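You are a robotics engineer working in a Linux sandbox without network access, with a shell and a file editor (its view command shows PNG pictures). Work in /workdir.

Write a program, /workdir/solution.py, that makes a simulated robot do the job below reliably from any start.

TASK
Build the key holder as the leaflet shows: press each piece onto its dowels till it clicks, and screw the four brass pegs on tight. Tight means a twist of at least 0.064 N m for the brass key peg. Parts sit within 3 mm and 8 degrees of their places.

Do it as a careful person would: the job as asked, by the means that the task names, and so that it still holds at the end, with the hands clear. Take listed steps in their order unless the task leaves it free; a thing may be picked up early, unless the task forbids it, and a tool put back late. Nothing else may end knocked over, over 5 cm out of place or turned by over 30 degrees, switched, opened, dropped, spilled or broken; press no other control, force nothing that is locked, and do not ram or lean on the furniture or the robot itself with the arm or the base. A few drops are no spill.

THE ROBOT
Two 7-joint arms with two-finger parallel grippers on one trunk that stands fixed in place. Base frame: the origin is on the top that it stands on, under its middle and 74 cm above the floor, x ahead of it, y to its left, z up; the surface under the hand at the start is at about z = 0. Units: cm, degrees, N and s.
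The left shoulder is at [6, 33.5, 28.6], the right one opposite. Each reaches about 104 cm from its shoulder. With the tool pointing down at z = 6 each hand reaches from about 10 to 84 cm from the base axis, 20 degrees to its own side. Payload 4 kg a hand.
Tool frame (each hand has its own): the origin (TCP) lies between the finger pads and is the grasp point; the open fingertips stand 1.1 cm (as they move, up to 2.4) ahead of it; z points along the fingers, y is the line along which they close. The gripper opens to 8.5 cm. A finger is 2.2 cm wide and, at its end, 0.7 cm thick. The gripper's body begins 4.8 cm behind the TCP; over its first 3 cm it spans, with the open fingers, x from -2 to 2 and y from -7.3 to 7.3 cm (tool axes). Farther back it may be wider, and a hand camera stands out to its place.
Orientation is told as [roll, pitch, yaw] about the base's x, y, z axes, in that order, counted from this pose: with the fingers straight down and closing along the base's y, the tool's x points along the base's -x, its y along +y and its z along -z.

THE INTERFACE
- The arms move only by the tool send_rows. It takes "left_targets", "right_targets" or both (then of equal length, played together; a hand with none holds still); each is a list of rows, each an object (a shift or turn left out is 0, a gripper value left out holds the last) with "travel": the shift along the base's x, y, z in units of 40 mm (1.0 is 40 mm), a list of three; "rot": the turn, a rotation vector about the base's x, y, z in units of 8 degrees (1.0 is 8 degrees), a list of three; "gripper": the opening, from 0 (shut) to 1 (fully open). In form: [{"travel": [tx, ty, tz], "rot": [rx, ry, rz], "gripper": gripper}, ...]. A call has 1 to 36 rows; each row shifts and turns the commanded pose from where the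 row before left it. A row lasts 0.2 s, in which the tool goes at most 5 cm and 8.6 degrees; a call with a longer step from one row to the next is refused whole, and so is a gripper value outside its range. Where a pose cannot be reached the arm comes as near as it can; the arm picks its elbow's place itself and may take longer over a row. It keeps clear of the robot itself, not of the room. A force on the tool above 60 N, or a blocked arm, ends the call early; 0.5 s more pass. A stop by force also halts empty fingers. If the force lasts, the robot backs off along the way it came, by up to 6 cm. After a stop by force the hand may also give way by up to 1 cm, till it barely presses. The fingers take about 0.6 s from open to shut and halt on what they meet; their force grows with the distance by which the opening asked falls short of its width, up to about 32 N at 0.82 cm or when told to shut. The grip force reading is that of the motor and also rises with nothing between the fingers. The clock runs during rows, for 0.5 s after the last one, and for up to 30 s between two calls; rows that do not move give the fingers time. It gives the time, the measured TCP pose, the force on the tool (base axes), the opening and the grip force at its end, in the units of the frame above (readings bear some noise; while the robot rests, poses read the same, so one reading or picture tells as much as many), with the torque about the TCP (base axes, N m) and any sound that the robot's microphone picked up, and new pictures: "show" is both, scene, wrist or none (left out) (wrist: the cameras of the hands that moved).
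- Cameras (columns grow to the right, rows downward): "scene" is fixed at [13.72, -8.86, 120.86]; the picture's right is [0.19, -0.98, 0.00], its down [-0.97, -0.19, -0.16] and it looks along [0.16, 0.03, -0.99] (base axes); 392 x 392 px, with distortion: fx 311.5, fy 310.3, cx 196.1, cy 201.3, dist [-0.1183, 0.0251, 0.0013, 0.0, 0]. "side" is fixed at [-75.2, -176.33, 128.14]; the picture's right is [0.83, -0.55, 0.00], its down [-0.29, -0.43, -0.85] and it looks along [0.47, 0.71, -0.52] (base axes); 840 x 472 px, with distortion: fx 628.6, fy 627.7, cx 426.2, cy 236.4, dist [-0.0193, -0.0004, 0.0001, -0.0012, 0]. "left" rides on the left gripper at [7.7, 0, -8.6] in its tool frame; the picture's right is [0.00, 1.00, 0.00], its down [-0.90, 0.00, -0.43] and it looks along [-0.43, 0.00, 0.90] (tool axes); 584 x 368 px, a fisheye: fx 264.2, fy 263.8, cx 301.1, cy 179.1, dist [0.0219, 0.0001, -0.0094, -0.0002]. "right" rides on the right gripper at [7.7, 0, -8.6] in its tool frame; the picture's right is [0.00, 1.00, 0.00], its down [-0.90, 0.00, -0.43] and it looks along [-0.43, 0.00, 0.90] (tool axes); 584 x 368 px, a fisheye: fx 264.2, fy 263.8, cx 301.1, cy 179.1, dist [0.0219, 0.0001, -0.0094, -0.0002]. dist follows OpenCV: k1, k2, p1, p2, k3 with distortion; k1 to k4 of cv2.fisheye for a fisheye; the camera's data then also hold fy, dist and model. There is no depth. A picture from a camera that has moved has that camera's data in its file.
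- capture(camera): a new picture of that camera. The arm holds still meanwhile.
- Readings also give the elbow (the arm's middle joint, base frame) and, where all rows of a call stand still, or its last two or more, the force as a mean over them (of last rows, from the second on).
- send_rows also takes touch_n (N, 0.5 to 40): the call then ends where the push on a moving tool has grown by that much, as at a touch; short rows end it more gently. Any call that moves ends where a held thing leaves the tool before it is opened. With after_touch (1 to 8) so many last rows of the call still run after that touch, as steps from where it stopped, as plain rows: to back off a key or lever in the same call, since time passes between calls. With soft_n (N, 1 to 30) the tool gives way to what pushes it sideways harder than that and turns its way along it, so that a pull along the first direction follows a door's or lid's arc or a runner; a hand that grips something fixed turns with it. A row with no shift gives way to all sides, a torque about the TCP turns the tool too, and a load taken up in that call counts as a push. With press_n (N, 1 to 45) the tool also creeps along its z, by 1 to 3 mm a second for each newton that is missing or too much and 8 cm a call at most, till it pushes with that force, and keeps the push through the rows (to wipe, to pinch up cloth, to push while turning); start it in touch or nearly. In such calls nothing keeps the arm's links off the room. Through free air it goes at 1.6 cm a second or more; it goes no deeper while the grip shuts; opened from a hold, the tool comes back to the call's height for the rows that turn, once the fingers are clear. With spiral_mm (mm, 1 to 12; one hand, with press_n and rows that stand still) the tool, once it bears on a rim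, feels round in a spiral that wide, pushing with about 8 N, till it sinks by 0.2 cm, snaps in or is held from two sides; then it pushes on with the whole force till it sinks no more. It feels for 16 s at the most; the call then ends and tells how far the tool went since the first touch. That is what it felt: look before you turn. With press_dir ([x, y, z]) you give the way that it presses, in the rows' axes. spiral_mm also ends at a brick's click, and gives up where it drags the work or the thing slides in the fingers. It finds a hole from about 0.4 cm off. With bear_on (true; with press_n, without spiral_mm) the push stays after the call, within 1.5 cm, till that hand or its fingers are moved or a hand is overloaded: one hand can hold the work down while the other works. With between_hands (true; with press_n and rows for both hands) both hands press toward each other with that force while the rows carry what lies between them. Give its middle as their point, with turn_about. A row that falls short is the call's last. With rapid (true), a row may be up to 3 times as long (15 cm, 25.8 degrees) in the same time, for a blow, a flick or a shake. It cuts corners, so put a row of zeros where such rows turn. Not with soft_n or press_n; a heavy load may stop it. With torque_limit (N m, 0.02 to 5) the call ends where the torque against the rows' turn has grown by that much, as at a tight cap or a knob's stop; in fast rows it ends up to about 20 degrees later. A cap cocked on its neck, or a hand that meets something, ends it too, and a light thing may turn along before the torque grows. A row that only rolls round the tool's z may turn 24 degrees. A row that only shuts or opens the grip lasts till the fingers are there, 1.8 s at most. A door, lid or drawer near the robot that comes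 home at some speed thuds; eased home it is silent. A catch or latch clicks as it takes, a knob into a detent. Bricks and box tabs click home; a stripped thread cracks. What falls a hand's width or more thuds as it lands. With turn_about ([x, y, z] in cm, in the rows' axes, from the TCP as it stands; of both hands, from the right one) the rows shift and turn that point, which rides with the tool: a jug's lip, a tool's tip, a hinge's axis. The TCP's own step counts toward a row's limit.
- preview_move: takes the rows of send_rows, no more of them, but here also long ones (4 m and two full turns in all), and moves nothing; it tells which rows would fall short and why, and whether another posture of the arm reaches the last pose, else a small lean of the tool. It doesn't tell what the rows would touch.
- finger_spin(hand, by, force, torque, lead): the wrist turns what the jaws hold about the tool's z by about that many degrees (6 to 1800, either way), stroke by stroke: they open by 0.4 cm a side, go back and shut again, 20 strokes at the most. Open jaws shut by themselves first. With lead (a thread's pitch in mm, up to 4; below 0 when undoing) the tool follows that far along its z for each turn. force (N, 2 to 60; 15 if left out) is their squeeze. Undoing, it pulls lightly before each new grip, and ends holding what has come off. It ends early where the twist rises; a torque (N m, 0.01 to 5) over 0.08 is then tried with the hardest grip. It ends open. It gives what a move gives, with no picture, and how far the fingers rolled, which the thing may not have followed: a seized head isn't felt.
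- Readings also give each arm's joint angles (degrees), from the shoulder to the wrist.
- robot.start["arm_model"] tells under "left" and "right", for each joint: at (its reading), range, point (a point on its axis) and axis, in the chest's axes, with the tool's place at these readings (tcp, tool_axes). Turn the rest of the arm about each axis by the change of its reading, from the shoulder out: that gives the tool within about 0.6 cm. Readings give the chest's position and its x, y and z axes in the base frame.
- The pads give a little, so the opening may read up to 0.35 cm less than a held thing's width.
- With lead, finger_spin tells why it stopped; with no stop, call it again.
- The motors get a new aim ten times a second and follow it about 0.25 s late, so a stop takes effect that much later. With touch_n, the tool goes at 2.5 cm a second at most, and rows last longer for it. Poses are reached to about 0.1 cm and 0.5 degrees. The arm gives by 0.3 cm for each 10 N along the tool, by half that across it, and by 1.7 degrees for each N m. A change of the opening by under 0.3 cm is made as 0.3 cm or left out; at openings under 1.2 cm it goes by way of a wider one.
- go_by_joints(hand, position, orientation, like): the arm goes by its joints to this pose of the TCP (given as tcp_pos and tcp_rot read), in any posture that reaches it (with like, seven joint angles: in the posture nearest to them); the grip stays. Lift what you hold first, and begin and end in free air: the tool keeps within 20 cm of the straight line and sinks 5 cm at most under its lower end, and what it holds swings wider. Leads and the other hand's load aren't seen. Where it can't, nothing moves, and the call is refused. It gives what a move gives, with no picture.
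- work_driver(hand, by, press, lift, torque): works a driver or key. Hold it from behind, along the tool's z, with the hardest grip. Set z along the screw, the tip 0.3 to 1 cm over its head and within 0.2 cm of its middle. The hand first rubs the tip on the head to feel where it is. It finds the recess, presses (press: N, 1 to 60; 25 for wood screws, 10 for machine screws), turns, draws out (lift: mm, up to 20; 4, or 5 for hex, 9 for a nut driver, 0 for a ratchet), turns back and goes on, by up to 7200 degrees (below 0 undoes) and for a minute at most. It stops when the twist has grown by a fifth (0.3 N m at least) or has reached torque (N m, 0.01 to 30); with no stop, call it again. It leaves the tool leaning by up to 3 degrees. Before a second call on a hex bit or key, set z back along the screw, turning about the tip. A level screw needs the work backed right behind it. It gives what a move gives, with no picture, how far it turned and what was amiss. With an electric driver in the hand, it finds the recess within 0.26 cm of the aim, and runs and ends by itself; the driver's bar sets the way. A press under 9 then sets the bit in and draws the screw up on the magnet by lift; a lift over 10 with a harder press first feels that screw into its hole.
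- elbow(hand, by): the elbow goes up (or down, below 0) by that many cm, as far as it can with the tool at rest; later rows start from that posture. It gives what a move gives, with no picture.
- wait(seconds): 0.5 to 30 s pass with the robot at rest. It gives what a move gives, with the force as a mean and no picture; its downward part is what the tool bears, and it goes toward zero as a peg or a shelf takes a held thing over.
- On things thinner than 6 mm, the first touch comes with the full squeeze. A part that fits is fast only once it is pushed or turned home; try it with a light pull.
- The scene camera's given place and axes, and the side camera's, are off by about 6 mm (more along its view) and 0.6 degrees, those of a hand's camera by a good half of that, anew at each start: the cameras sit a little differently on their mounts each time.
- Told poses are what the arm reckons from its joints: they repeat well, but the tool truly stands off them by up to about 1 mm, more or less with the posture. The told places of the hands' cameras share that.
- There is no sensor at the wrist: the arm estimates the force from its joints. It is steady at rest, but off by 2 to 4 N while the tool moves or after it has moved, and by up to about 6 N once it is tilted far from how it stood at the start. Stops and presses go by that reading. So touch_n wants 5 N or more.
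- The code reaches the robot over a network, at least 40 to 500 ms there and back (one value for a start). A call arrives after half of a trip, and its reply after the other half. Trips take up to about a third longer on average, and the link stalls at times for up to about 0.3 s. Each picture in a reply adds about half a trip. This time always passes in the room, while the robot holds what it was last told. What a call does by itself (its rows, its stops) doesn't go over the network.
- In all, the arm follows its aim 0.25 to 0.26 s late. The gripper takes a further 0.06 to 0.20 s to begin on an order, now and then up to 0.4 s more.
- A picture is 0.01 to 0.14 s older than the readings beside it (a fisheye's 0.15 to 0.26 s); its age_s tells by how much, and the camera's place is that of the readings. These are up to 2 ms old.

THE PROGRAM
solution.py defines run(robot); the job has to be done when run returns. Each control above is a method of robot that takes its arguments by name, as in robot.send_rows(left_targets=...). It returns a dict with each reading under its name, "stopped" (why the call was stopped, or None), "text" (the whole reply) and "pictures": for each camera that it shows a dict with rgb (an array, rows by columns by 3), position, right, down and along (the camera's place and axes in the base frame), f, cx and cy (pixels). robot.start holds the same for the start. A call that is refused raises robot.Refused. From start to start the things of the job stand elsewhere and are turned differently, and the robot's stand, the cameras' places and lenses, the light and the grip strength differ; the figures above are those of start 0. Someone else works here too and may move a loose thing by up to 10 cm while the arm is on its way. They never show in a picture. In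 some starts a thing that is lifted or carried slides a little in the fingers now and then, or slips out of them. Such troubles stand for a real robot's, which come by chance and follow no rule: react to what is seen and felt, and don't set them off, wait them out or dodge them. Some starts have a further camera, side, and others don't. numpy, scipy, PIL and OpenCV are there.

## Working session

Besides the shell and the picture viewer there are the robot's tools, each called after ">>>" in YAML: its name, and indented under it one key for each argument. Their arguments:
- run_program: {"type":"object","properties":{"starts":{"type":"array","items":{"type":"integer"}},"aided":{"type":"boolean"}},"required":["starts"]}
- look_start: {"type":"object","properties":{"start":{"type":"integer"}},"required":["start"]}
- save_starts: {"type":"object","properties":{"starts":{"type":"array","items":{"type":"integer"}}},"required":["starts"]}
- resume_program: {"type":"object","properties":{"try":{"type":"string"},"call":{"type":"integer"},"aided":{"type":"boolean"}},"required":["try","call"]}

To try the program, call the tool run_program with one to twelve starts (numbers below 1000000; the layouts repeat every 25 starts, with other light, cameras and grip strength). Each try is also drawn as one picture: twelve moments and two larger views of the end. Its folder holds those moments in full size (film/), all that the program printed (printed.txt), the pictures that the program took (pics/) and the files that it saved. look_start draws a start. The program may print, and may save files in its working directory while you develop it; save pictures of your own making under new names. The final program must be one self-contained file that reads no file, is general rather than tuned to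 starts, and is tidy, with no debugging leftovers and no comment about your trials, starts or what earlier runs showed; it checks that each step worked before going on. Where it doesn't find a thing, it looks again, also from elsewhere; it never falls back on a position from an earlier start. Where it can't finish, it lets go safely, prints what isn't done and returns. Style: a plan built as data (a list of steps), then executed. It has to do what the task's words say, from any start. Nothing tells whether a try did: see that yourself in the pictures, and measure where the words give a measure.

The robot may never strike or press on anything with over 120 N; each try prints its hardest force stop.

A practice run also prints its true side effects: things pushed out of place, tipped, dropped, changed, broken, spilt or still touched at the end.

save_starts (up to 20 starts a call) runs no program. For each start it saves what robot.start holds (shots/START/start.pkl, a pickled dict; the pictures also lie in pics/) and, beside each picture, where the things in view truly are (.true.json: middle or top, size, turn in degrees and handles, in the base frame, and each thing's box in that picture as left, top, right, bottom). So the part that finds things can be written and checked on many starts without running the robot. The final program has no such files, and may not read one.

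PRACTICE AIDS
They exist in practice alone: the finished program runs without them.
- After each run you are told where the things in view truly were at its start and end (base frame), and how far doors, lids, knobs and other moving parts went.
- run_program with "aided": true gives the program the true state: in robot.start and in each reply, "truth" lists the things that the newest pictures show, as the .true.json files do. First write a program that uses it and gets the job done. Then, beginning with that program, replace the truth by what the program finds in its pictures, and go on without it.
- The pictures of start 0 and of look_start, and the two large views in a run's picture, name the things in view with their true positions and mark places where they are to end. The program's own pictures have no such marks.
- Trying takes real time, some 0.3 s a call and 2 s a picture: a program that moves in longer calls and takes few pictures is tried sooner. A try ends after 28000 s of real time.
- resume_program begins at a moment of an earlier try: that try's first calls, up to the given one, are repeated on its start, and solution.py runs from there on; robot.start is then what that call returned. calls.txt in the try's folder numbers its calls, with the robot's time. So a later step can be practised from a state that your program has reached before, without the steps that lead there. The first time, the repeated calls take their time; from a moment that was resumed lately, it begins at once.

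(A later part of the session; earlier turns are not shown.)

View /workdir/pics/m.png

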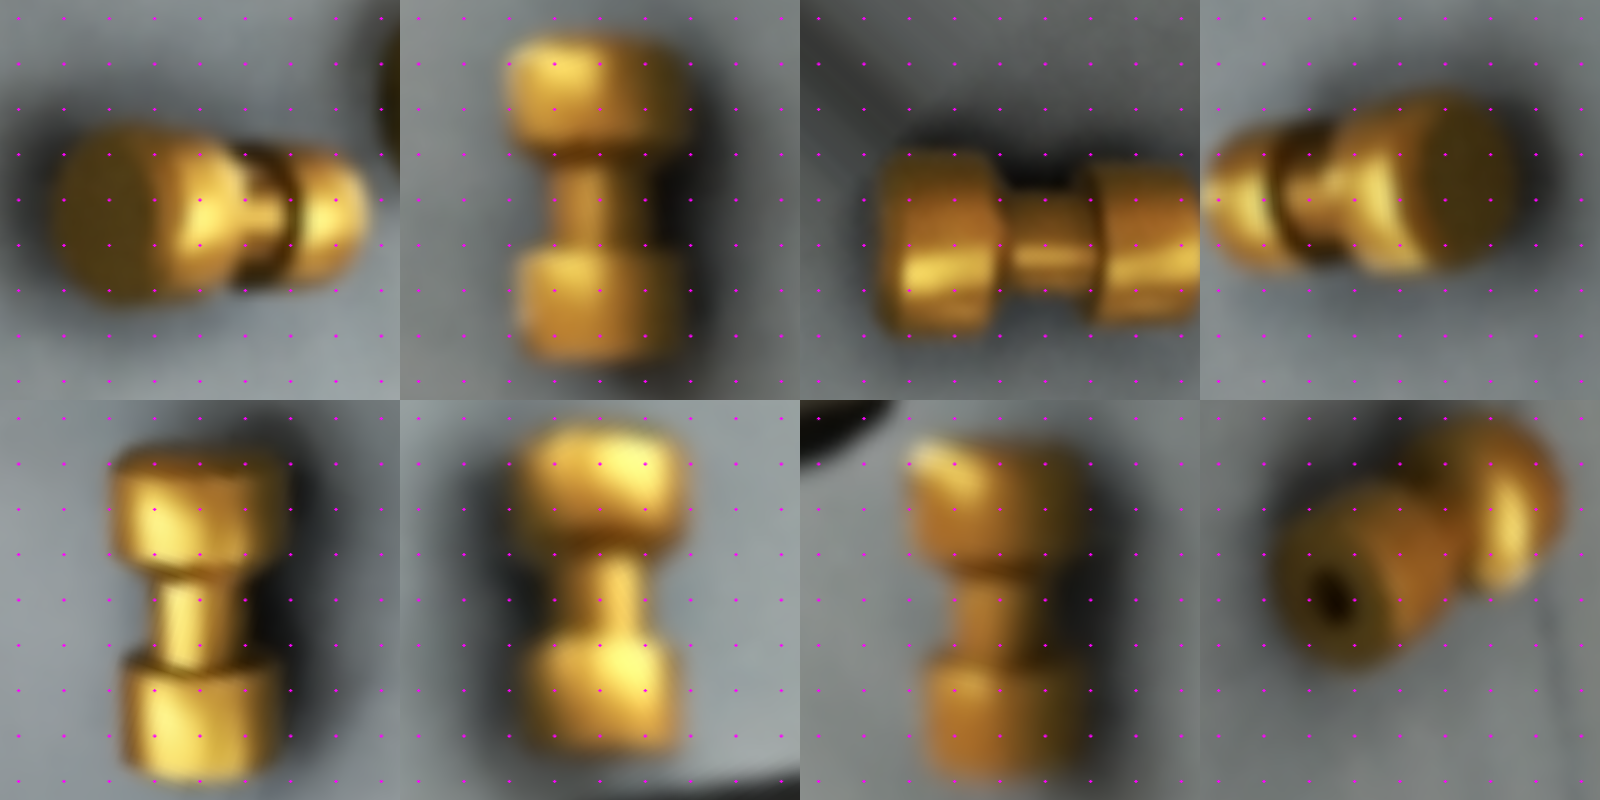

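```bash
cd /workdir; wc -l src/*.py dev/x_log.py; cat src/a_geom.py src/b_kit.py src/bb_gripper.py
```

```text
  177 src/a_geom.py
   98 src/b_kit.py
   83 src/bb_gripper.py
  215 src/c_view.py
  177 src/d_hand.py
   96 src/e_room.py
  135 src/ee_parts.py
  253 src/f_bench.py
  184 src/g_plan.py
  133 src/h_take.py
  106 src/i_fit.py
   61 src/j_run.py
   69 dev/x_log.py
 1787 total
"""Builds the key holder: pieces are pressed onto their dowels, pegs screwed onto their studs.

Lengths are in cm and angles in degrees. Poses are 4 x 4 matrices in the base frame.
"""
import math
from contextlib import suppress
from dataclasses import dataclass, replace
from functools import cached_property, lru_cache
from itertools import islice, product

import cv2
import numpy as np
from scipy.optimize import least_squares
from scipy.spatial import ConvexHull
from scipy.spatial.transform import Rotation


# ---------------------------------------------------------------------------------------------
# Poses
# ---------------------------------------------------------------------------------------------

def shift(x=0.0, y=0.0, z=0.0):
    pose = np.eye(4)
    pose[:3, 3] = x, y, z
    return pose


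def turn(x=0.0, y=0.0, z=0.0):
    """The turn with this rotation vector."""
    pose = np.eye(4)
    pose[:3, :3] = cv2.Rodrigues(np.radians(np.array([x, y, z], float)))[0]
    return pose


def inverse(pose):
    return np.linalg.inv(pose)


def apply(pose, points):
    return np.asarray(points, float) @ pose[:3, :3].T + pose[:3, 3]


def rotvec(pose):
    return np.degrees(cv2.Rodrigues(np.ascontiguousarray(pose[:3, :3]))[0].ravel())


def heading(vector):
    return math.degrees(math.atan2(vector[1], vector[0]))


def angle_between(u, v):
    return math.degrees(math.acos(np.clip(np.dot(u, v) / math.sqrt(np.dot(u, u) * np.dot(v, v)), -1, 1)))


def wrap(angle, period=360.0):
    return (angle + period / 2) % period - period / 2


def unit(vectors):
    return vectors / np.maximum(np.linalg.norm(vectors, axis=-1, keepdims=True), 1e-9)


def nudged(pose, step, axes=np.eye(3)):
    """The pose shifted by step[:3] and turned about its own origin by step[3:], in these axes."""
    out = turn(*(axes @ step[3:])) @ pose
    out[:3, 3] = pose[:3, 3] + axes @ step[:3]
    return out


def difference(pose, other):
    """The step for nudged() that leads from other to pose."""
    return np.r_[pose[:3, 3] - other[:3, 3], rotvec(pose @ inverse(other))]


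def distance(pose, other):
    """How far apart two poses are on the table."""
    return float(np.linalg.norm(pose[:2, 3] - other[:2, 3]))


def alike(pose, other):
    """Whether two poses are much the same, apart from their height."""
    return distance(pose, other) < 3 and np.linalg.norm(difference(pose, other)[3:]) < 14


def spun(pose, angle):
    """The pose turned about the vertical through its origin."""
    return nudged(pose, np.array([0, 0, 0, 0, 0, angle]))


def levelled(pose, axis):
    """The pose tilted about its origin so that this axis of its own points up."""
    upward = pose[:3, :3] @ axis
    return nudged(pose, np.r_[0, 0, 0, unit(np.cross(upward, UP)) * angle_between(upward, UP)])


UP = np.array([0.0, 0.0, 1.0])
DOWN = turn(y=180)


# ---------------------------------------------------------------------------------------------
# Shapes
# ---------------------------------------------------------------------------------------------

def rectangle(width, length, x=0.0, y=0.0):
    return np.array([(1, -1), (1, 1), (-1, 1), (-1, -1)]) * (width / 2, length / 2) + (x, y)


def circle(radius, x=0.0, y=0.0, corners=24):
    angles = np.arange(corners) * 2 * math.pi / corners
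    return radius * np.c_[np.cos(angles), np.sin(angles)] + (x, y)


def mirrored(*half):
    """A closed outline from the corners of its right half, given from the bottom up."""
    return np.array([*half, *[(-x, y) for x, y in reversed(half)]], float)


class Solid:
    """An outline, scaled by a profile of (scale, z), with marks painted on its top.

    It keeps points along its edges, each with the normals of the two faces that meet there.
    """
    CELL = 0.05

    def __init__(self, outline, profile, marks=(), spacing=0.25):
        self.outline = np.array(outline, float)
        self.scales, self.levels = np.array(profile, float).T
        self.top = self.levels[-1]
        rings = np.array([np.c_[self.outline * s, np.full(len(outline), z)] for s, z in profile])
        self.corners = rings.reshape(-1, 3)
        self.size = np.ptp(self.corners, axis=0)
        sides = zip(self.outline, np.roll(self.outline, -1, axis=0))
        rim = np.concatenate([np.linspace(a, b, math.ceil(math.dist(a, b) / 2), endpoint=False) for a, b in sides])
        self.skin = np.array([np.c_[rim * np.interp(z, self.levels, self.scales), np.full(len(rim), z)]
                              for z in np.linspace(self.levels[0], self.top, 14)])
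        following = np.roll(rings, -1, axis=1)
        walls = unit(np.cross(following[:-1] - rings[:-1], rings[1:] - rings[:-1]))
        caps = np.tile(UP, (1, len(outline), 1))
        faces = np.concatenate([-caps, walls, caps])
        edges = []
        for i, j in np.ndindex(*rings.shape[:2]):
            edges.append((rings[i, j], following[i, j], faces[i, j], faces[i + 1, j]))
            if i + 1 < len(rings):
                edges.append((rings[i, j], rings[i + 1, j], walls[i, j - 1], walls[i, j]))
        for mark in marks:
            mark = np.c_[mark, np.full(len(mark), self.top)]
            edges += [(a, b, UP, UP) for a, b in zip(mark, np.roll(mark, -1, axis=0))][:1 if len(mark) == 2 else None]
        rows = []
        for a, b, first, second in edges:
            length = np.linalg.norm(b - a)
            count = max(1, round(length / spacing))
            rows += [np.r_[a + (b - a) * (k + 0.5) / count, (b - a) / length, first, second, length / count]
                     for k in range(count)]
        self.edges = np.array(rows)
        self.origin = self.outline.min(axis=0) - 2 * self.CELL
        cells = (self.outline - self.origin) / self.CELL
        self.mask = np.zeros(np.ceil(cells.max(axis=0))[::-1].astype(int) + 3, np.uint8)
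        cv2.fillPoly(self.mask, [np.round(cells).astype(np.int32)], 1)

    def contains(self, points):
        scale = np.interp(points[..., 2], self.levels, self.scales)
        cells = np.round((points[..., :2] / scale[..., None] - self.origin) / self.CELL).astype(int)
        cells = np.clip(cells, 0, np.array(self.mask.shape[::-1]) - 1)
        within = (points[..., 2] > self.levels[0]) & (points[..., 2] < self.top)
        return within & (self.mask[cells[..., 1], cells[..., 0]] > 0)


def slab(outline, height, marks=(), spacing=0.25):
    """A flat piece cut to this outline, with its origin at half height."""
    return Solid(outline, [(1, -height / 2), (1, height / 2)], marks, spacing)


BOARD_TOP = 1.2
DOWEL_HEIGHT = 0.8
BOARD = Solid([(12.5, -6.4), (12.5, 20.6), (-12.5, 14.6), (-12.5, -6.4)], [(1, 0), (1, BOARD_TOP)], spacing=1.0)
DOWEL = Solid(circle(1, corners=12), [(0.3, 0), (0.3, 0.7), (0.22, DOWEL_HEIGHT)], spacing=0.3)
STUD = Solid(circle(1, corners=12), [(0.27, 0), (0.27, 0.8)], spacing=0.3)


# ---------------------------------------------------------------------------------------------
# The kit, as the leaflet shows it. Board frame: x to the right, y toward the roof.
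# ---------------------------------------------------------------------------------------------

@dataclass(eq=False)
class Kind:
    name: str
    solid: Solid
    tint: tuple                     # its mean colour, as in View.tints
    period: float                   # it looks the same after a turn of so many degrees
    holes: list
    holds: list                     # where it is gripped: x, y, and the turn of the fingers' line from y
    lying: np.ndarray = None        # its pose on the table when it lies on its side

    @property
    def height(self):
        return self.solid.size[2]

    @property
    def rests(self):
        """The poses in which it can be on the table, each with its period."""
        standing = (shift(z=self.height / 2), self.period)
        return [standing] if self.lying is None else [standing, (self.lying, self.period or 360)]


def pair(x, y):
    return [(-x, -y), (x, y)]


def bar(name, length, height, tint, hole, offsets):
    holds = [(x, 0, 0) for x in sorted({0, *offsets, *(-x for x in offsets)})]
    return Kind(name, slab(rectangle(length, 1.4), height, spacing=0.4), tint, 180, pair(hole, 0), holds, shift(z=0.7) @ turn(x=90))


ALL_ROUND = [(0, 0, angle) for angle in range(0, 180, 15)]
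PANES = [rectangle(1.35, 1.35, *middle) for middle in rectangle(1.72, 1.72)]
MESH = [np.array([(at, -reach), (at, reach)])[:, ::way] for way in (1, -1)
        for at, reach in ((-1, 1.25), (-0.5, 1.5), (0, 1.6), (0.5, 1.5), (1, 1.25))]
OVEN = [rectangle(2.65, 1.75, 0, -0.65), rectangle(5.7, 0.5, 0, 1.5)]

WINDOW = Kind("window", slab(rectangle(4.2, 4.2), 1.6, PANES), (-0.3, -0.2, 0.23), 90, pair(1.1, 0), [(0, 0, 0), (0, 0, 90)])
DOOR = Kind("door", slab(rectangle(4.2, 8.4), 1.6), (-0.7, -0.4, -0.26), 180, pair(0, 2.6), [(0, 0, 90)])
SIEVE = Kind("sieve", slab(circle(1.9, corners=36), 1.6), (0.1, 0.09, 0.07), 90, [(0, 0)], ALL_ROUND)
PESTLE = Kind("pestle", slab(mirrored((0.5, -2.9), (0.8, -2.5), (0.8, -1.2), (0.5, -0.5), (0.5, 0.5), (0.8, 1.2), (0.8, 2.5), (0.5, 2.9)), 1.8),
              (-1.0, 0.21, 0.1), 180, pair(0, 1.8), [(0, 0, 90)])
POT = Kind("pot", slab(mirrored((1.1, -1.3), (1.8, -0.6), (1.9, 0.2), (1.4, 1.3)), 2.0),
           (-1.1, 0.07, 0.03), 360, pair(0.8, 0), [(0, 0, 0)])
MORTAR = Kind("mortar", slab(mirrored((1.7, -2.2), (1.7, -1.5), (1.0, -0.7), (1.83, 0.6), (1.9, 2.2)), 2.2),
              (-0.35, 0.03, 0.0), 360, pair(0, 1.5), [(0, 1.2, 90)])
STOVE = Kind("stove", slab(rectangle(6.0, 3.8), 2.2, OVEN), (-0.75, 0.76, 0.1), 360, pair(1.8, 0), [(0, 0, 90)])
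JAR = Kind("water jar", slab(mirrored((0.85, -1.9), (1.5, -0.8), (1.5, 0.4), (0.7, 1.2), (0.9, 1.9)), 2.0),
           (-0.4, 0.58, 0.3), 360, pair(0, 0.7), [(0, -0.2, 90)])
CHEESE = Kind("cheese", slab(circle(1.3), 1.8), (-0.15, 0.16, 0.74), 0, [(0, 0)], ALL_ROUND)
ROOF = bar("roof", 26.6, 4.0, (-1.05, 0.1, 0.07), 10, [4.3])
LEDGE = bar("ledge", 24.0, 3.2, (-0.8, 0.4, 0.28), 9, [3.15, 4.1])
SHELF = bar("shelf", 8.8, 2.6, (-0.7, 0.4, 0.28), 2.8, [2.2])
BARS = (ROOF, LEDGE, SHELF)
PEG = Kind("brass peg", Solid(circle(1), [(0.9, -1.7), (0.9, -0.7), (0.5, -0.68), (0.5, 0.3), (1.0, 0.7), (0.95, 1.45), (0.55, 1.7)]),
           (-0.5, 0.25, 0.61), 0, [(0, 0)], ALL_ROUND, shift(z=0.95) @ turn(y=-88))


@dataclass(eq=False)
class Step:
    page: int
    kind: Kind
    place: tuple                    # x, y and turn on the board

    @property
    def seat(self):
        x, y, angle = self.place
        return shift(x, y, BOARD_TOP + self.kind.height / 2) @ turn(z=angle)

    @property
    def pins(self):
        pin = STUD if self.kind is PEG else DOWEL
        return [(pin, self.seat @ shift(x, y, -self.kind.height / 2)) for x, y in self.kind.holes]


PLAN = [
    Step(2, WINDOW, (8.4, 13.6, 0)),
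    Step(2, DOOR, (8.4, 5.0, 0)),
    Step(2, PEG, (-9, -4.2, 0)),
    Step(2, PEG, (-3, -4.2, 0)),
    Step(2, PEG, (3, -4.2, 0)),
    Step(2, PEG, (9, -4.2, 0)),
    Step(3, SIEVE, (1.4, 13.8, 0)),
    Step(3, PESTLE, (0.2, 8.2, 0)),
    Step(3, POT, (-7.8, 6.0, 0)),
    Step(3, MORTAR, (0.2, 3.0, 0)),
    Step(3, STOVE, (-7.8, 2.7, 0)),
    Step(4, ROOF, (0, 16.8, 13.5)),
    Step(4, LEDGE, (0, 0, 0)),
    Step(4, SHELF, (-7.2, 9.2, 0)),
    Step(4, JAR, (-4.8, 11.9, 0)),
    Step(4, CHEESE, (-9.8, 11.3, 0)),
]


# ---------------------------------------------------------------------------------------------
# The gripper's shape, in the tool frame
# ---------------------------------------------------------------------------------------------

CAMERA = np.array([7.7, 0.0, -8.6])


def fingertip(width):
    """How far the fingertips stand ahead of the TCP at this opening."""
    return math.sqrt(5.72 ** 2 - (width / 2 - 0.5) ** 2) - 3.27


def box(xs, ys, zs):
    return np.array([(x, y, z) for x in xs for y in ys for z in zs], float)


def gripper_pieces(width):
    """The corners of the palm and of each finger's pad and links."""
    half, tip = width / 2, fingertip(width)
    finger = [(1.1, [(half, tip), (half + 0.75, tip), (half + 0.8, tip - 3.8), (half, tip - 3.8)]),
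              (0.8, [(half + 0.7, tip - 1.3), (half + 1.25, tip - 1.4), (half + 1.5, tip - 3.8), (half + 0.7, tip - 3.8)]),
              (1.4, [(half + 0.2, tip - 3.7), (half + 1.5, tip - 3.7), (half + 3.2, tip - 4.7), (half + 3.2, tip - 5.6),
                     (6.8, -8.8), (3.0, -8.8), (half + 0.2, tip - 4.9)]),
              (1.95, [(half + 0.1, tip - 4.1), (half + 1.2, tip - 4.0), (half + 1.4, tip - 4.8), (2.0, -8.0), (0.7, -7.6)])]
    pieces = [np.array([(x, side * y, z) for x in (-thick, thick) for y, z in outline])
              for side in (-1, 1) for thick, outline in finger]
    return [*pieces, box((-3.1, 3.1), (-3.6, 3.6), (-10, -6.6))]


def drum(radius, low, high, x=0.0, y=0.0):
    return np.array([(*corner, z) for corner in circle(radius, x, y, 12) for z in (low, high)])


def limb(radius, start, end):
    """The corners of a rounded rod."""
    ball = radius * unit(np.r_[np.eye(3), -np.eye(3), box((-1, 1), (-1, 1), (-1, 1))])
    return np.r_[start + ball, end + ball]


def filled(corners, spacing):
    """Points on the surface of the convex body with these corners."""
    points = []
    for a, b, c in corners[ConvexHull(corners).simplices]:
        count = math.ceil(max(np.linalg.norm([b - a, c - a, c - b], axis=1)) / spacing)
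        shares = np.array([(i, j) for i in range(count + 1) for j in range(count + 1 - i)]) / count
        points.append(a + shares @ np.array([b - a, c - a]))
    points = np.concatenate([corners, *points])
    first = np.unique(np.round(points / (0.7 * spacing)), axis=0, return_index=True)[1]
    return np.r_[corners, points[first]]


WRIST = np.concatenate([filled(piece, 1.5) for piece in (
    drum(3.9, -26, -10), drum(5.0, -35, -26), box((-5.6, 3), (-2, 2), (-12, -8.3)),
    box((3, 9.7), (-2, 2), (-12, -8.2)), box((3, 7.4), (-4.7, 4.7), (-16.7, -13.8)))])


@lru_cache(maxsize=None)
def hand_shape(width):
    """Points on the fingers, the camera and the wrist."""
    pieces = gripper_pieces(width)
    return np.concatenate([WRIST, *(filled(piece, 0.4 if piece[:, 2].min() > -3 else 1.0) for piece in pieces)])


class Hull:
    """A convex obstacle."""

    def __init__(self, corners):
        self.corners = corners
        self.planes = np.unique(np.round(ConvexHull(corners).equations, 4), axis=0)
        self.low, self.high = corners.min(axis=0), corners.max(axis=0)


def clearance(points, hulls, enough=2.0):
    """The least gap between the points and the obstacles, as far as it is below enough."""
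    least, low, high = enough, points.min(axis=0), points.max(axis=0)
    for hull in hulls:
        if (low < hull.high + enough).all() and (high > hull.low - enough).all():
            near = points[((points > hull.low - enough) & (points < hull.high + enough)).all(axis=1)]
            if len(near):
                least = min(least, (near @ hull.planes[:, :3].T + hull.planes[:, 3]).max(axis=1).min())
    return least
```

```bash
cd /workdir; cat src/c_view.py src/d_hand.py
```

```text
# ---------------------------------------------------------------------------------------------
# Pictures, and fitting shapes to them
# ---------------------------------------------------------------------------------------------

def sample(image, pixels):
    flat = pixels.reshape(len(pixels), -1, 2).astype(np.float32)
    values = cv2.remap(image, flat[..., 0], flat[..., 1], cv2.INTER_LINEAR, borderMode=cv2.BORDER_REPLICATE)
    return values.reshape(pixels.shape[:-1] + image.shape[2:])


class View:
    """A camera's picture; mount is the correction of the camera's told pose."""
    DIRECTIONS = 12
    ANGLES = np.linspace(0, 1.5, 600)

    def __init__(self, picture, mount=np.eye(4)):
        left, _, right = np.linalg.svd(np.array([picture[k] for k in ("right", "down", "along")], float).T)
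        self.told = shift(*picture["position"])
        self.told[:3, :3] = left @ right
        self.pose = self.told @ mount
        self.focal = np.array([picture["f"], picture["fy"]])
        self.centre = np.array([picture["cx"], picture["cy"]])
        lens = np.array(picture["dist"], float)
        radii, lens = (self.ANGLES, lens[:4]) if picture["model"] == "fisheye" else (np.tan(self.ANGLES), lens[[0, 1, 4]])
        self.radii = np.maximum.accumulate(radii * np.polyval([*lens[::-1], 1.0], radii ** 2))
        self.image = cv2.GaussianBlur(np.asarray(picture["rgb"], np.float32), (0, 0), 0.6)
        self.pixels = np.dstack(np.indices(self.image.shape[:2])[::-1]).astype(np.float32)
        self.free = (np.linalg.norm((self.pixels - self.centre) / self.focal, axis=2) < 1.1).astype(np.uint8)
        self.free[:3] = self.free[-3:] = self.free[:, :3] = self.free[:, -3:] = 0

    @property
    def eye(self):
        return self.pose[:3, 3]

    def project(self, points):
        local = (points - self.eye) @ self.pose[:3, :3]
        aside = np.hypot(local[..., 0], local[..., 1]) + 1e-9
        radius = np.interp(np.arctan2(aside, local[..., 2]), self.ANGLES, self.radii)
        return local[..., :2] * (radius / aside)[..., None] * self.focal + self.centre

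    def on_level(self, pixels, z):
        """Where the rays of these pixels meet the level z."""
        flat = (pixels - self.centre) / self.focal
        angle = np.interp(np.linalg.norm(flat, axis=-1, keepdims=True), self.radii, self.ANGLES)
        rays = np.concatenate([unit(flat) * np.sin(angle), np.cos(angle)], axis=-1) @ self.pose[:3, :3].T
        return self.eye + rays * (z - self.eye[2]) / np.minimum(rays[..., 2:], -0.05)

    def scale(self, point):
        """Pixels to the cm at this point."""
        return self.focal[0] / np.linalg.norm(point - self.eye)

    def cover(self, corners, margin=0, mask=None):
        """Strikes the convex body with these corners from the picture's free part."""
        mask = self.free if mask is None else mask
        shares = np.linspace(0, 1, 10, endpoint=False)[:, None]
        faces = corners[ConvexHull(corners).simplices][:, :, None]
        rims = (faces + shares * (np.roll(faces, -1, axis=1) - faces)).reshape(len(faces), -1, 3)
        ahead = (unit(rims - self.eye) @ self.pose[:3, 2]).max(axis=1) > 0.3
        for rim in np.round(self.project(rims[ahead])).astype(np.int32):
            cv2.fillPoly(mask, [rim], 0)
            if margin:
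                cv2.polylines(mask, [rim], True, 0, 2 * margin)

    def silhouette(self, solid, pose):
        """The pixels that a solid in this pose takes up."""
        mask = np.zeros_like(self.free)
        rings = np.round(self.project(apply(pose, solid.skin)) * 8).astype(np.int32)
        for ring in rings:
            cv2.fillPoly(mask, [ring], 1, shift=3)
        return mask > 0

    def shows(self, pixels, mask=None):
        cells = np.clip(np.round(pixels).astype(int), 0, np.array(self.free.shape[::-1]) - 1)
        return (self.free if mask is None else mask)[cells[..., 1], cells[..., 0]] > 0

    @cached_property
    def edges(self):
        """For each direction, how clearly an edge with that normal runs through each pixel."""
        logs = np.log(self.image + 25)
        gx, gy = (cv2.Sobel(logs, cv2.CV_32F, *d, scale=1 / 8) for d in ((1, 0), (0, 1)))
        xx, xy, yy = (cv2.GaussianBlur((a * b).mean(axis=2), (0, 0), 0.8) for a, b in ((gx, gx), (gx, gy), (gy, gy)))
        strength = np.sqrt(np.hypot(xx - yy, 2 * xy))
        strength = strength ** 2 / (strength ** 2 + 0.02 ** 2)
        normal = 0.5 * np.arctan2(2 * xy, xx - yy)
        return np.array([strength * np.cos(normal - k * math.pi / self.DIRECTIONS) ** 8
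                         for k in range(self.DIRECTIONS)], np.float32)

    @cached_property
    def tints(self):
        """Each pixel's lightness, redness and yellowness, as logarithms against the grey table top."""
        red, green, blue = np.moveaxis(np.log(self.image + 10), 2, 0)
        tints = np.dstack([(red + green + blue) / 3, red - green, green - blue])
        tone = np.array([math.log(135), 0, 0], np.float32)
        for width in ((0.7, 0.2, 0.2), (0.35, 0.07, 0.07), (0.3, 0.05, 0.05)):
            grey = (np.abs(tints - tone) < width).all(axis=2) & (self.free > 0)
            if grey.sum() > 500:
                tone = np.median(tints[grey], axis=0)
        return tints - tone


def visible_edges(view, bodies, blockers=(), depth=True):
    """Points, directions and lengths of the edges that the camera sees of (solid, pose) bodies."""
    found = []
    for solid, pose in bodies:
        edges = solid.edges
        sight = unit(apply(inverse(pose), view.eye) - edges[:, :3])
        first, second = (sight * edges[:, 6:9]).sum(axis=1), (sight * edges[:, 9:12]).sum(axis=1)
        bend = (edges[:, 6:9] * edges[:, 9:12]).sum(axis=1)
        wide = np.minimum(first, second) * view.scale(pose[:3, 3]) > 2.5
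        keep = (first * second < 0) | (wide & ((bend < 0.75) | (bend > 0.9999)) & (solid not in (DOWEL, STUD)))
        keep &= np.abs((sight * edges[:, 3:6]).sum(axis=1)) < 0.93
        edges, sight = edges[keep], sight[keep]
        if depth and solid not in (DOWEL, STUD, BOARD):
            start = edges[:, :3] + 0.08 * unit(edges[:, 6:9] + edges[:, 9:12])
            path = start[:, None] + sight[:, None] * np.arange(0.2, 3.5, 0.25)[:, None]
            edges = edges[~solid.contains(path).any(axis=1)]
        found.append(np.c_[apply(pose, edges[:, :3]), edges[:, 3:6] @ pose[:3, :3].T, edges[:, 12]])
    found = np.concatenate(found)
    sight = unit(view.eye - found[:, :3])
    for solid, pose in blockers:
        near = np.linalg.norm(found[:, :3] - pose[:3, 3], axis=1) < np.linalg.norm(solid.size) / 2 + 6
        path = found[near, None, :3] + sight[near, None] * np.arange(0.4, 7, 0.3)[:, None]
        near[near] = solid.contains(apply(inverse(pose), path)).any(axis=1)
        found, sight = found[~near], sight[~near]
    return found[:, :3], found[:, 3:6], found[:, 6]


def image_normals(view, points, directions):
    pixels = view.project(points)
    along = unit(view.project(points + 0.01 * directions) - pixels)
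    return pixels, np.c_[-along[:, 1], along[:, 0]]


def best_shift(view, bodies, reach, mask=None, depth=False):
    """The shift in pixels at which the edges of the bodies match the picture best, and how well."""
    points, directions, lengths = visible_edges(view, bodies, depth=depth)
    pixels, normals = image_normals(view, points, directions)
    shown = np.flatnonzero(view.shows(pixels, mask))
    if len(shown) < max(8, 0.3 * len(points)):
        return np.zeros(2), 0.0
    shown = shown[::max(1, len(shown) // 90)]
    bins = np.round(np.arctan2(normals[shown, 1], normals[shown, 0]) * View.DIRECTIONS / math.pi).astype(int)
    steps = np.arange(-reach, reach + 1)
    cells = np.round(pixels[shown]).astype(int)
    columns = np.clip(cells[:, 0, None] + steps, 0, view.free.shape[1] - 1)
    rows = np.clip(cells[:, 1, None] + steps, 0, view.free.shape[0] - 1)
    values = view.edges[bins[:, None, None] % View.DIRECTIONS, rows[:, :, None], columns[:, None, :]]
    scores = np.tensordot(lengths[shown] / lengths[shown].sum(), values, 1)
    row, column = np.unravel_index(scores.argmax(), scores.shape)
    return steps[[column, row]].astype(float), float(scores[row, column])


def shifted_in_picture(view, pose, pixels):
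    """The pose moved on its level so that its origin moves by these pixels."""
    origin = pose[:3, 3]
    return shift(*(view.on_level(view.project(origin) + pixels, origin[2]) - origin)) @ pose


@dataclass
class Fit:
    pose: np.ndarray
    support: float          # the share of the expected edges that the picture bears out
    seen: float             # the share of them that lies in the picture's free part
    spread: np.ndarray      # covariance of the step for nudged()


def refine(view, bodies, pose, slack, axes=np.eye(3), blockers=(), mask=None, windows=(2.5, 2.0, 1.5, 1.0, 1.0, 0.8)):
    """Moves a group of bodies, given in the frame pose, onto the picture's edges.

    slack says how far the pose may be off, as a step for nudged() in these axes.
    """
    slack = np.maximum(np.array(slack, float), 1e-4)
    start, total = pose, np.zeros(6)
    offsets = np.arange(-6, 6.1, 0.5)
    local = None
    for count, window in enumerate(windows):
        if count in (0, 2):
            points, directions, lengths = visible_edges(view, [(s, pose @ p) for s, p in bodies], blockers)
            shown = view.shows(view.project(points), mask)
            if shown.sum() < 8:
                return Fit(pose, 0.0, 0.0, np.diag(slack ** 2))
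            seen = lengths[shown].sum() / lengths.sum()
            local, axial, lengths = apply(inverse(pose), points[shown]), directions[shown] @ pose[:3, :3], lengths[shown]
        points = apply(pose, local)
        pixels, normals = image_normals(view, points, axial @ pose[:3, :3].T)
        along = np.c_[normals[:, 1], -normals[:, 0]]
        grid = (pixels[:, None, None] + normals[:, None, None] * offsets[:, None, None]
                + along[:, None, None] * np.array([-1.0, 0, 1.0])[:, None])
        colours = sample(view.image, grid).mean(axis=2)
        light = (colours + 10) ** 1.6
        slope = np.sqrt(((light[:, 2:] - light[:, :-2]) ** 2).mean(axis=2))
        contrast = np.sqrt(((colours[:, 2:] - colours[:, :-2]) ** 2).mean(axis=2)) / (colours[:, 1:-1].mean(axis=2) + 25)
        clarity = contrast / (contrast + 0.035)
        peaks = (slope[:, 1:-1] >= slope[:, :-2]) & (slope[:, 1:-1] > slope[:, 2:])
        at = (peaks * clarity[:, 1:-1] ** 2 * np.exp(-0.5 * (offsets[2:-2] / window) ** 2)).argmax(axis=1) + 1
        index = np.arange(len(at))
        before, peak, after = (slope[index, at + k] for k in (-1, 0, 1))
        miss = offsets[at + 1] + np.clip(0.25 * (before - after) / np.minimum(before - 2 * peak + after, -1e-6), -0.3, 0.3)
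        clear = clarity[index, at] * peaks[index, at - 1]
        pull = np.stack([((view.project(points + 0.01 * axis) - pixels) * normals).sum(axis=1) / 0.01
                         for axis in axes.T], axis=1)
        jacobian = np.c_[pull, np.cross((points - pose[:3, 3]) @ axes, pull) * math.pi / 180]
        worth = clear ** 2 * np.minimum(1.0, lengths * view.scale(pose[:3, 3]) / 6) / 0.4 ** 2
        step = np.zeros(6)
        for _ in range(4):
            weights = worth / (1 + ((miss - jacobian @ step) / (0.6 * window)) ** 2) ** 2
            information = (jacobian.T * weights) @ jacobian + np.diag(slack ** -2)
            step = np.linalg.solve(information, (jacobian.T * weights) @ miss - total / slack ** 2)
        total += step
        pose = nudged(start, total, axes)
    sharp = contrast[index, at] - np.percentile(contrast, 40, axis=1)
    agree = np.clip((sharp - 0.008) / 0.02, 0, 1) * np.exp(-0.5 * ((miss - jacobian @ step) / 0.9) ** 2)
    return Fit(pose, float(np.average(agree, weights=lengths)), float(seen), np.linalg.inv(information))


# ---------------------------------------------------------------------------------------------
# The arms
# ---------------------------------------------------------------------------------------------

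CRUISE = 6.3                        # a height that clears the parts and the finished board


class Setback(Exception):
    """Something did not go as meant; the step can be tried anew."""


class NoWay(Setback):
    """There is no free way to a pose; the hand has not moved."""


def line(start, goal, step=3.0, swing=8.0):
    """The poses on the straight way from start to goal."""
    change = difference(goal, start)
    count = max(1, math.ceil(np.linalg.norm(change[:3]) / step), math.ceil(np.linalg.norm(change[3:]) / swing))
    return [nudged(start, change * (k + 1) / count) for k in range(count)]


def rows_through(start, poses):
    steps = [difference(pose, before) for before, pose in zip([start, *poses], poses)]
    return [{"travel": (step[:3] / 4).tolist(), "rot": (step[3:] / 8).tolist()} for step in steps]


class Link:
    """The robot and its latest readings."""

    def __init__(self, robot):
        self.robot = robot
        self.reading = robot.start
        self.clicks = 0

    def call(self, control, **arguments):
        try:
            reply = getattr(self.robot, control)(**arguments)
        except self.robot.Refused as refusal:
            raise Setback(f"{control} was refused: {refusal}") from refusal
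        if "left_tcp_pos" in reply:
            self.reading = reply
        self.clicks += any(sound in str(reply.get("heard")) for sound in ("snap", "click"))
        return reply


class Hand:
    """One arm. It moves in polar coordinates round its shoulder, in which no joint winds up."""
    UPPER_ARM, FOREARM, WRIST = 42.1, 31.4, 31.0
    OPEN = 8.5

    def __init__(self, link, name):
        self.link, self.name = link, name
        self.side = 1 if name == "left" else -1
        x, y, _ = link.reading["arm_model"][name]["point"][0]
        self.shoulder = np.array(link.reading["chest position"]) + (x, y, 0)
        self.mount = np.eye(4)
        self.holding = None
        self.held = None            # the held part's pose in the tool frame

    def read(self, what):
        return self.link.reading[f"{self.name}_{what}"]

    @property
    def pose(self):
        pose = shift(*self.read("tcp_pos"))
        pose[:3, :3] = Rotation.from_euler("xyz", self.read("tcp_rot"), degrees=True).as_matrix()
        return pose @ DOWN

    @property
    def width(self):
        return self.read("width")

    def polar(self, pose):
        """Bearing, radius, height, the tool's twist from the bearing, and its lean."""
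        offset = pose[:3, 3] - self.shoulder
        bearing = heading(offset)
        local = turn(z=-bearing) @ pose
        lean = unit(np.array([local[1, 2], -local[0, 2], 0])) * angle_between(-UP, local[:3, 2])
        twist = self.side * heading(-(turn(*-lean) @ local)[:3, 0]) % 360
        return np.array([bearing, math.hypot(*offset[:2]), pose[2, 3], twist, lean[0], lean[1]])

    def from_polar(self, bearing, radius, z, twist, lean_x=0.0, lean_y=0.0):
        return (shift(*self.shoulder[:2], z) @ turn(z=bearing) @ shift(radius)
                @ turn(lean_x, lean_y) @ turn(z=self.side * twist) @ DOWN)

    def present_polar(self):
        place = self.polar(self.pose)
        expected = 180 - self.read("joint angles")[6]
        place[3] = expected + wrap(place[3] - expected)
        return place

    def arc(self, start, goal):
        """The places on the way between two places in polar coordinates."""
        probes = [self.from_polar(*place) for place in np.linspace(start, goal, 7)]
        steps = np.array([difference(b, a) for a, b in zip(probes, probes[1:])])
        longest = max(np.linalg.norm(steps[:, :3], axis=1).max() / 4.0, np.linalg.norm(steps[:, 3:], axis=1).max() / 8.0)
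        return np.linspace(start, goal, math.ceil(6 * longest) + 1)

    def elbow_at(self, pose):
        """About where the elbow will be, or None if the pose is out of reach.

        Poses with the upper arm near the vertical count as out of reach: the shoulder would flip.
        """
        reach = apply(pose, (0, 0, -self.WRIST)) - self.shoulder
        span = np.linalg.norm(reach)
        if not 25.3 < span < 72.4:
            return None
        ahead = (span ** 2 + self.UPPER_ARM ** 2 - self.FOREARM ** 2) / (2 * span)
        rise = math.degrees(math.asin(reach[2] / span))
        if rise + math.degrees(math.acos(ahead / self.UPPER_ARM)) > 80:
            return None
        swivel = self.side * (6 + 0.227 * (180 - self.polar(pose)[3]))
        elbow = apply(turn(z=heading(reach)) @ turn(y=-rise) @ turn(x=-swivel), (ahead, 0, math.sqrt(self.UPPER_ARM ** 2 - ahead ** 2)))
        return self.shoulder + elbow if angle_between(reach - elbow, pose[:3, 2]) < 112 else None

    def can_follow(self, poses):
        poses = poses[(len(poses) - 1) % 3::3][:36]
        reply = self.link.call("preview_move", **{f"{self.name}_targets": rows_through(self.pose, poses)})
        return "every row is in reach" in reply["text"]

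    def play(self, rows, **options):
        """Plays rows until they end or are stopped, and gives the last reply."""
        for first in range(0, len(rows), 36):
            reply = self.link.call("send_rows", **{f"{self.name}_targets": rows[first:first + 36]}, **options)
            if self.holding:
                self.holding.pose = self.pose @ self.held
                if self.width < 0.5 or "left the tool" in (reply["stopped"] or ""):
                    raise Setback(f"the {self.holding.kind.name} slipped out of the fingers")
            if reply["stopped"]:
                break
        return reply

    def follow(self, poses, opening=None, rest=0, **options):
        rows = rows_through(self.pose, poses) + [{}] * rest
        if opening is not None:
            rows[0] = {**rows[0], "gripper": min(1.0, opening / self.OPEN)}
        return self.play(rows, **options)

    def move(self, goal, step=3.0, swing=8.0, **options):
        return self.follow(line(self.pose, goal, step, swing), **options)

    def settle(self, goal, gap=0.04, angle=0.25):
        """Goes to a pose close by and takes out what the joints' friction leaves."""
        for _ in range(4):
            miss = difference(goal, self.pose)
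            if np.linalg.norm(miss[:3]) < gap and np.linalg.norm(miss[3:]) < angle:
                break
            self.move(goal, 1.0, 4.0, rest=1)

    def grip(self, opening):
        self.play([{"gripper": min(1.0, opening / self.OPEN)}, {}])

    def release(self, margin):
        self.holding = None
        self.grip(self.width + margin)

    def shape(self, width):
        """Points on the hand and on what it holds, in the tool frame."""
        load = [apply(self.held, self.holding.kind.solid.edges[::2, :3])] if self.holding else []
        return np.concatenate([hand_shape(math.ceil(width)), *load])

    def over(self, pose, height=CRUISE):
        """The pose straight above this one in which the hand and its load are no lower than the height."""
        return shift(z=max(0, height - apply(pose, self.shape(self.width))[:, 2].min())) @ pose

    def rise(self):
        self.move(self.over(self.pose), 2.0, rest=1)

    def body(self):
        """The corners of the arm's foot, upper arm, forearm, wrist and gripper as they stand."""
        pose, elbow = self.pose, np.array(self.read("elbow"))
        wrist = apply(pose, (0, 0, -self.WRIST))
        return [drum(4.9, 0, self.shoulder[2], *self.shoulder[:2]), limb(6.5, self.shoulder, elbow), limb(6.0, elbow, wrist),
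                apply(pose, drum(5.2, -36, -10)), apply(pose, box((-5.6, 9.7), (-7.3, 7.3), (-17, 2.4)))]
```

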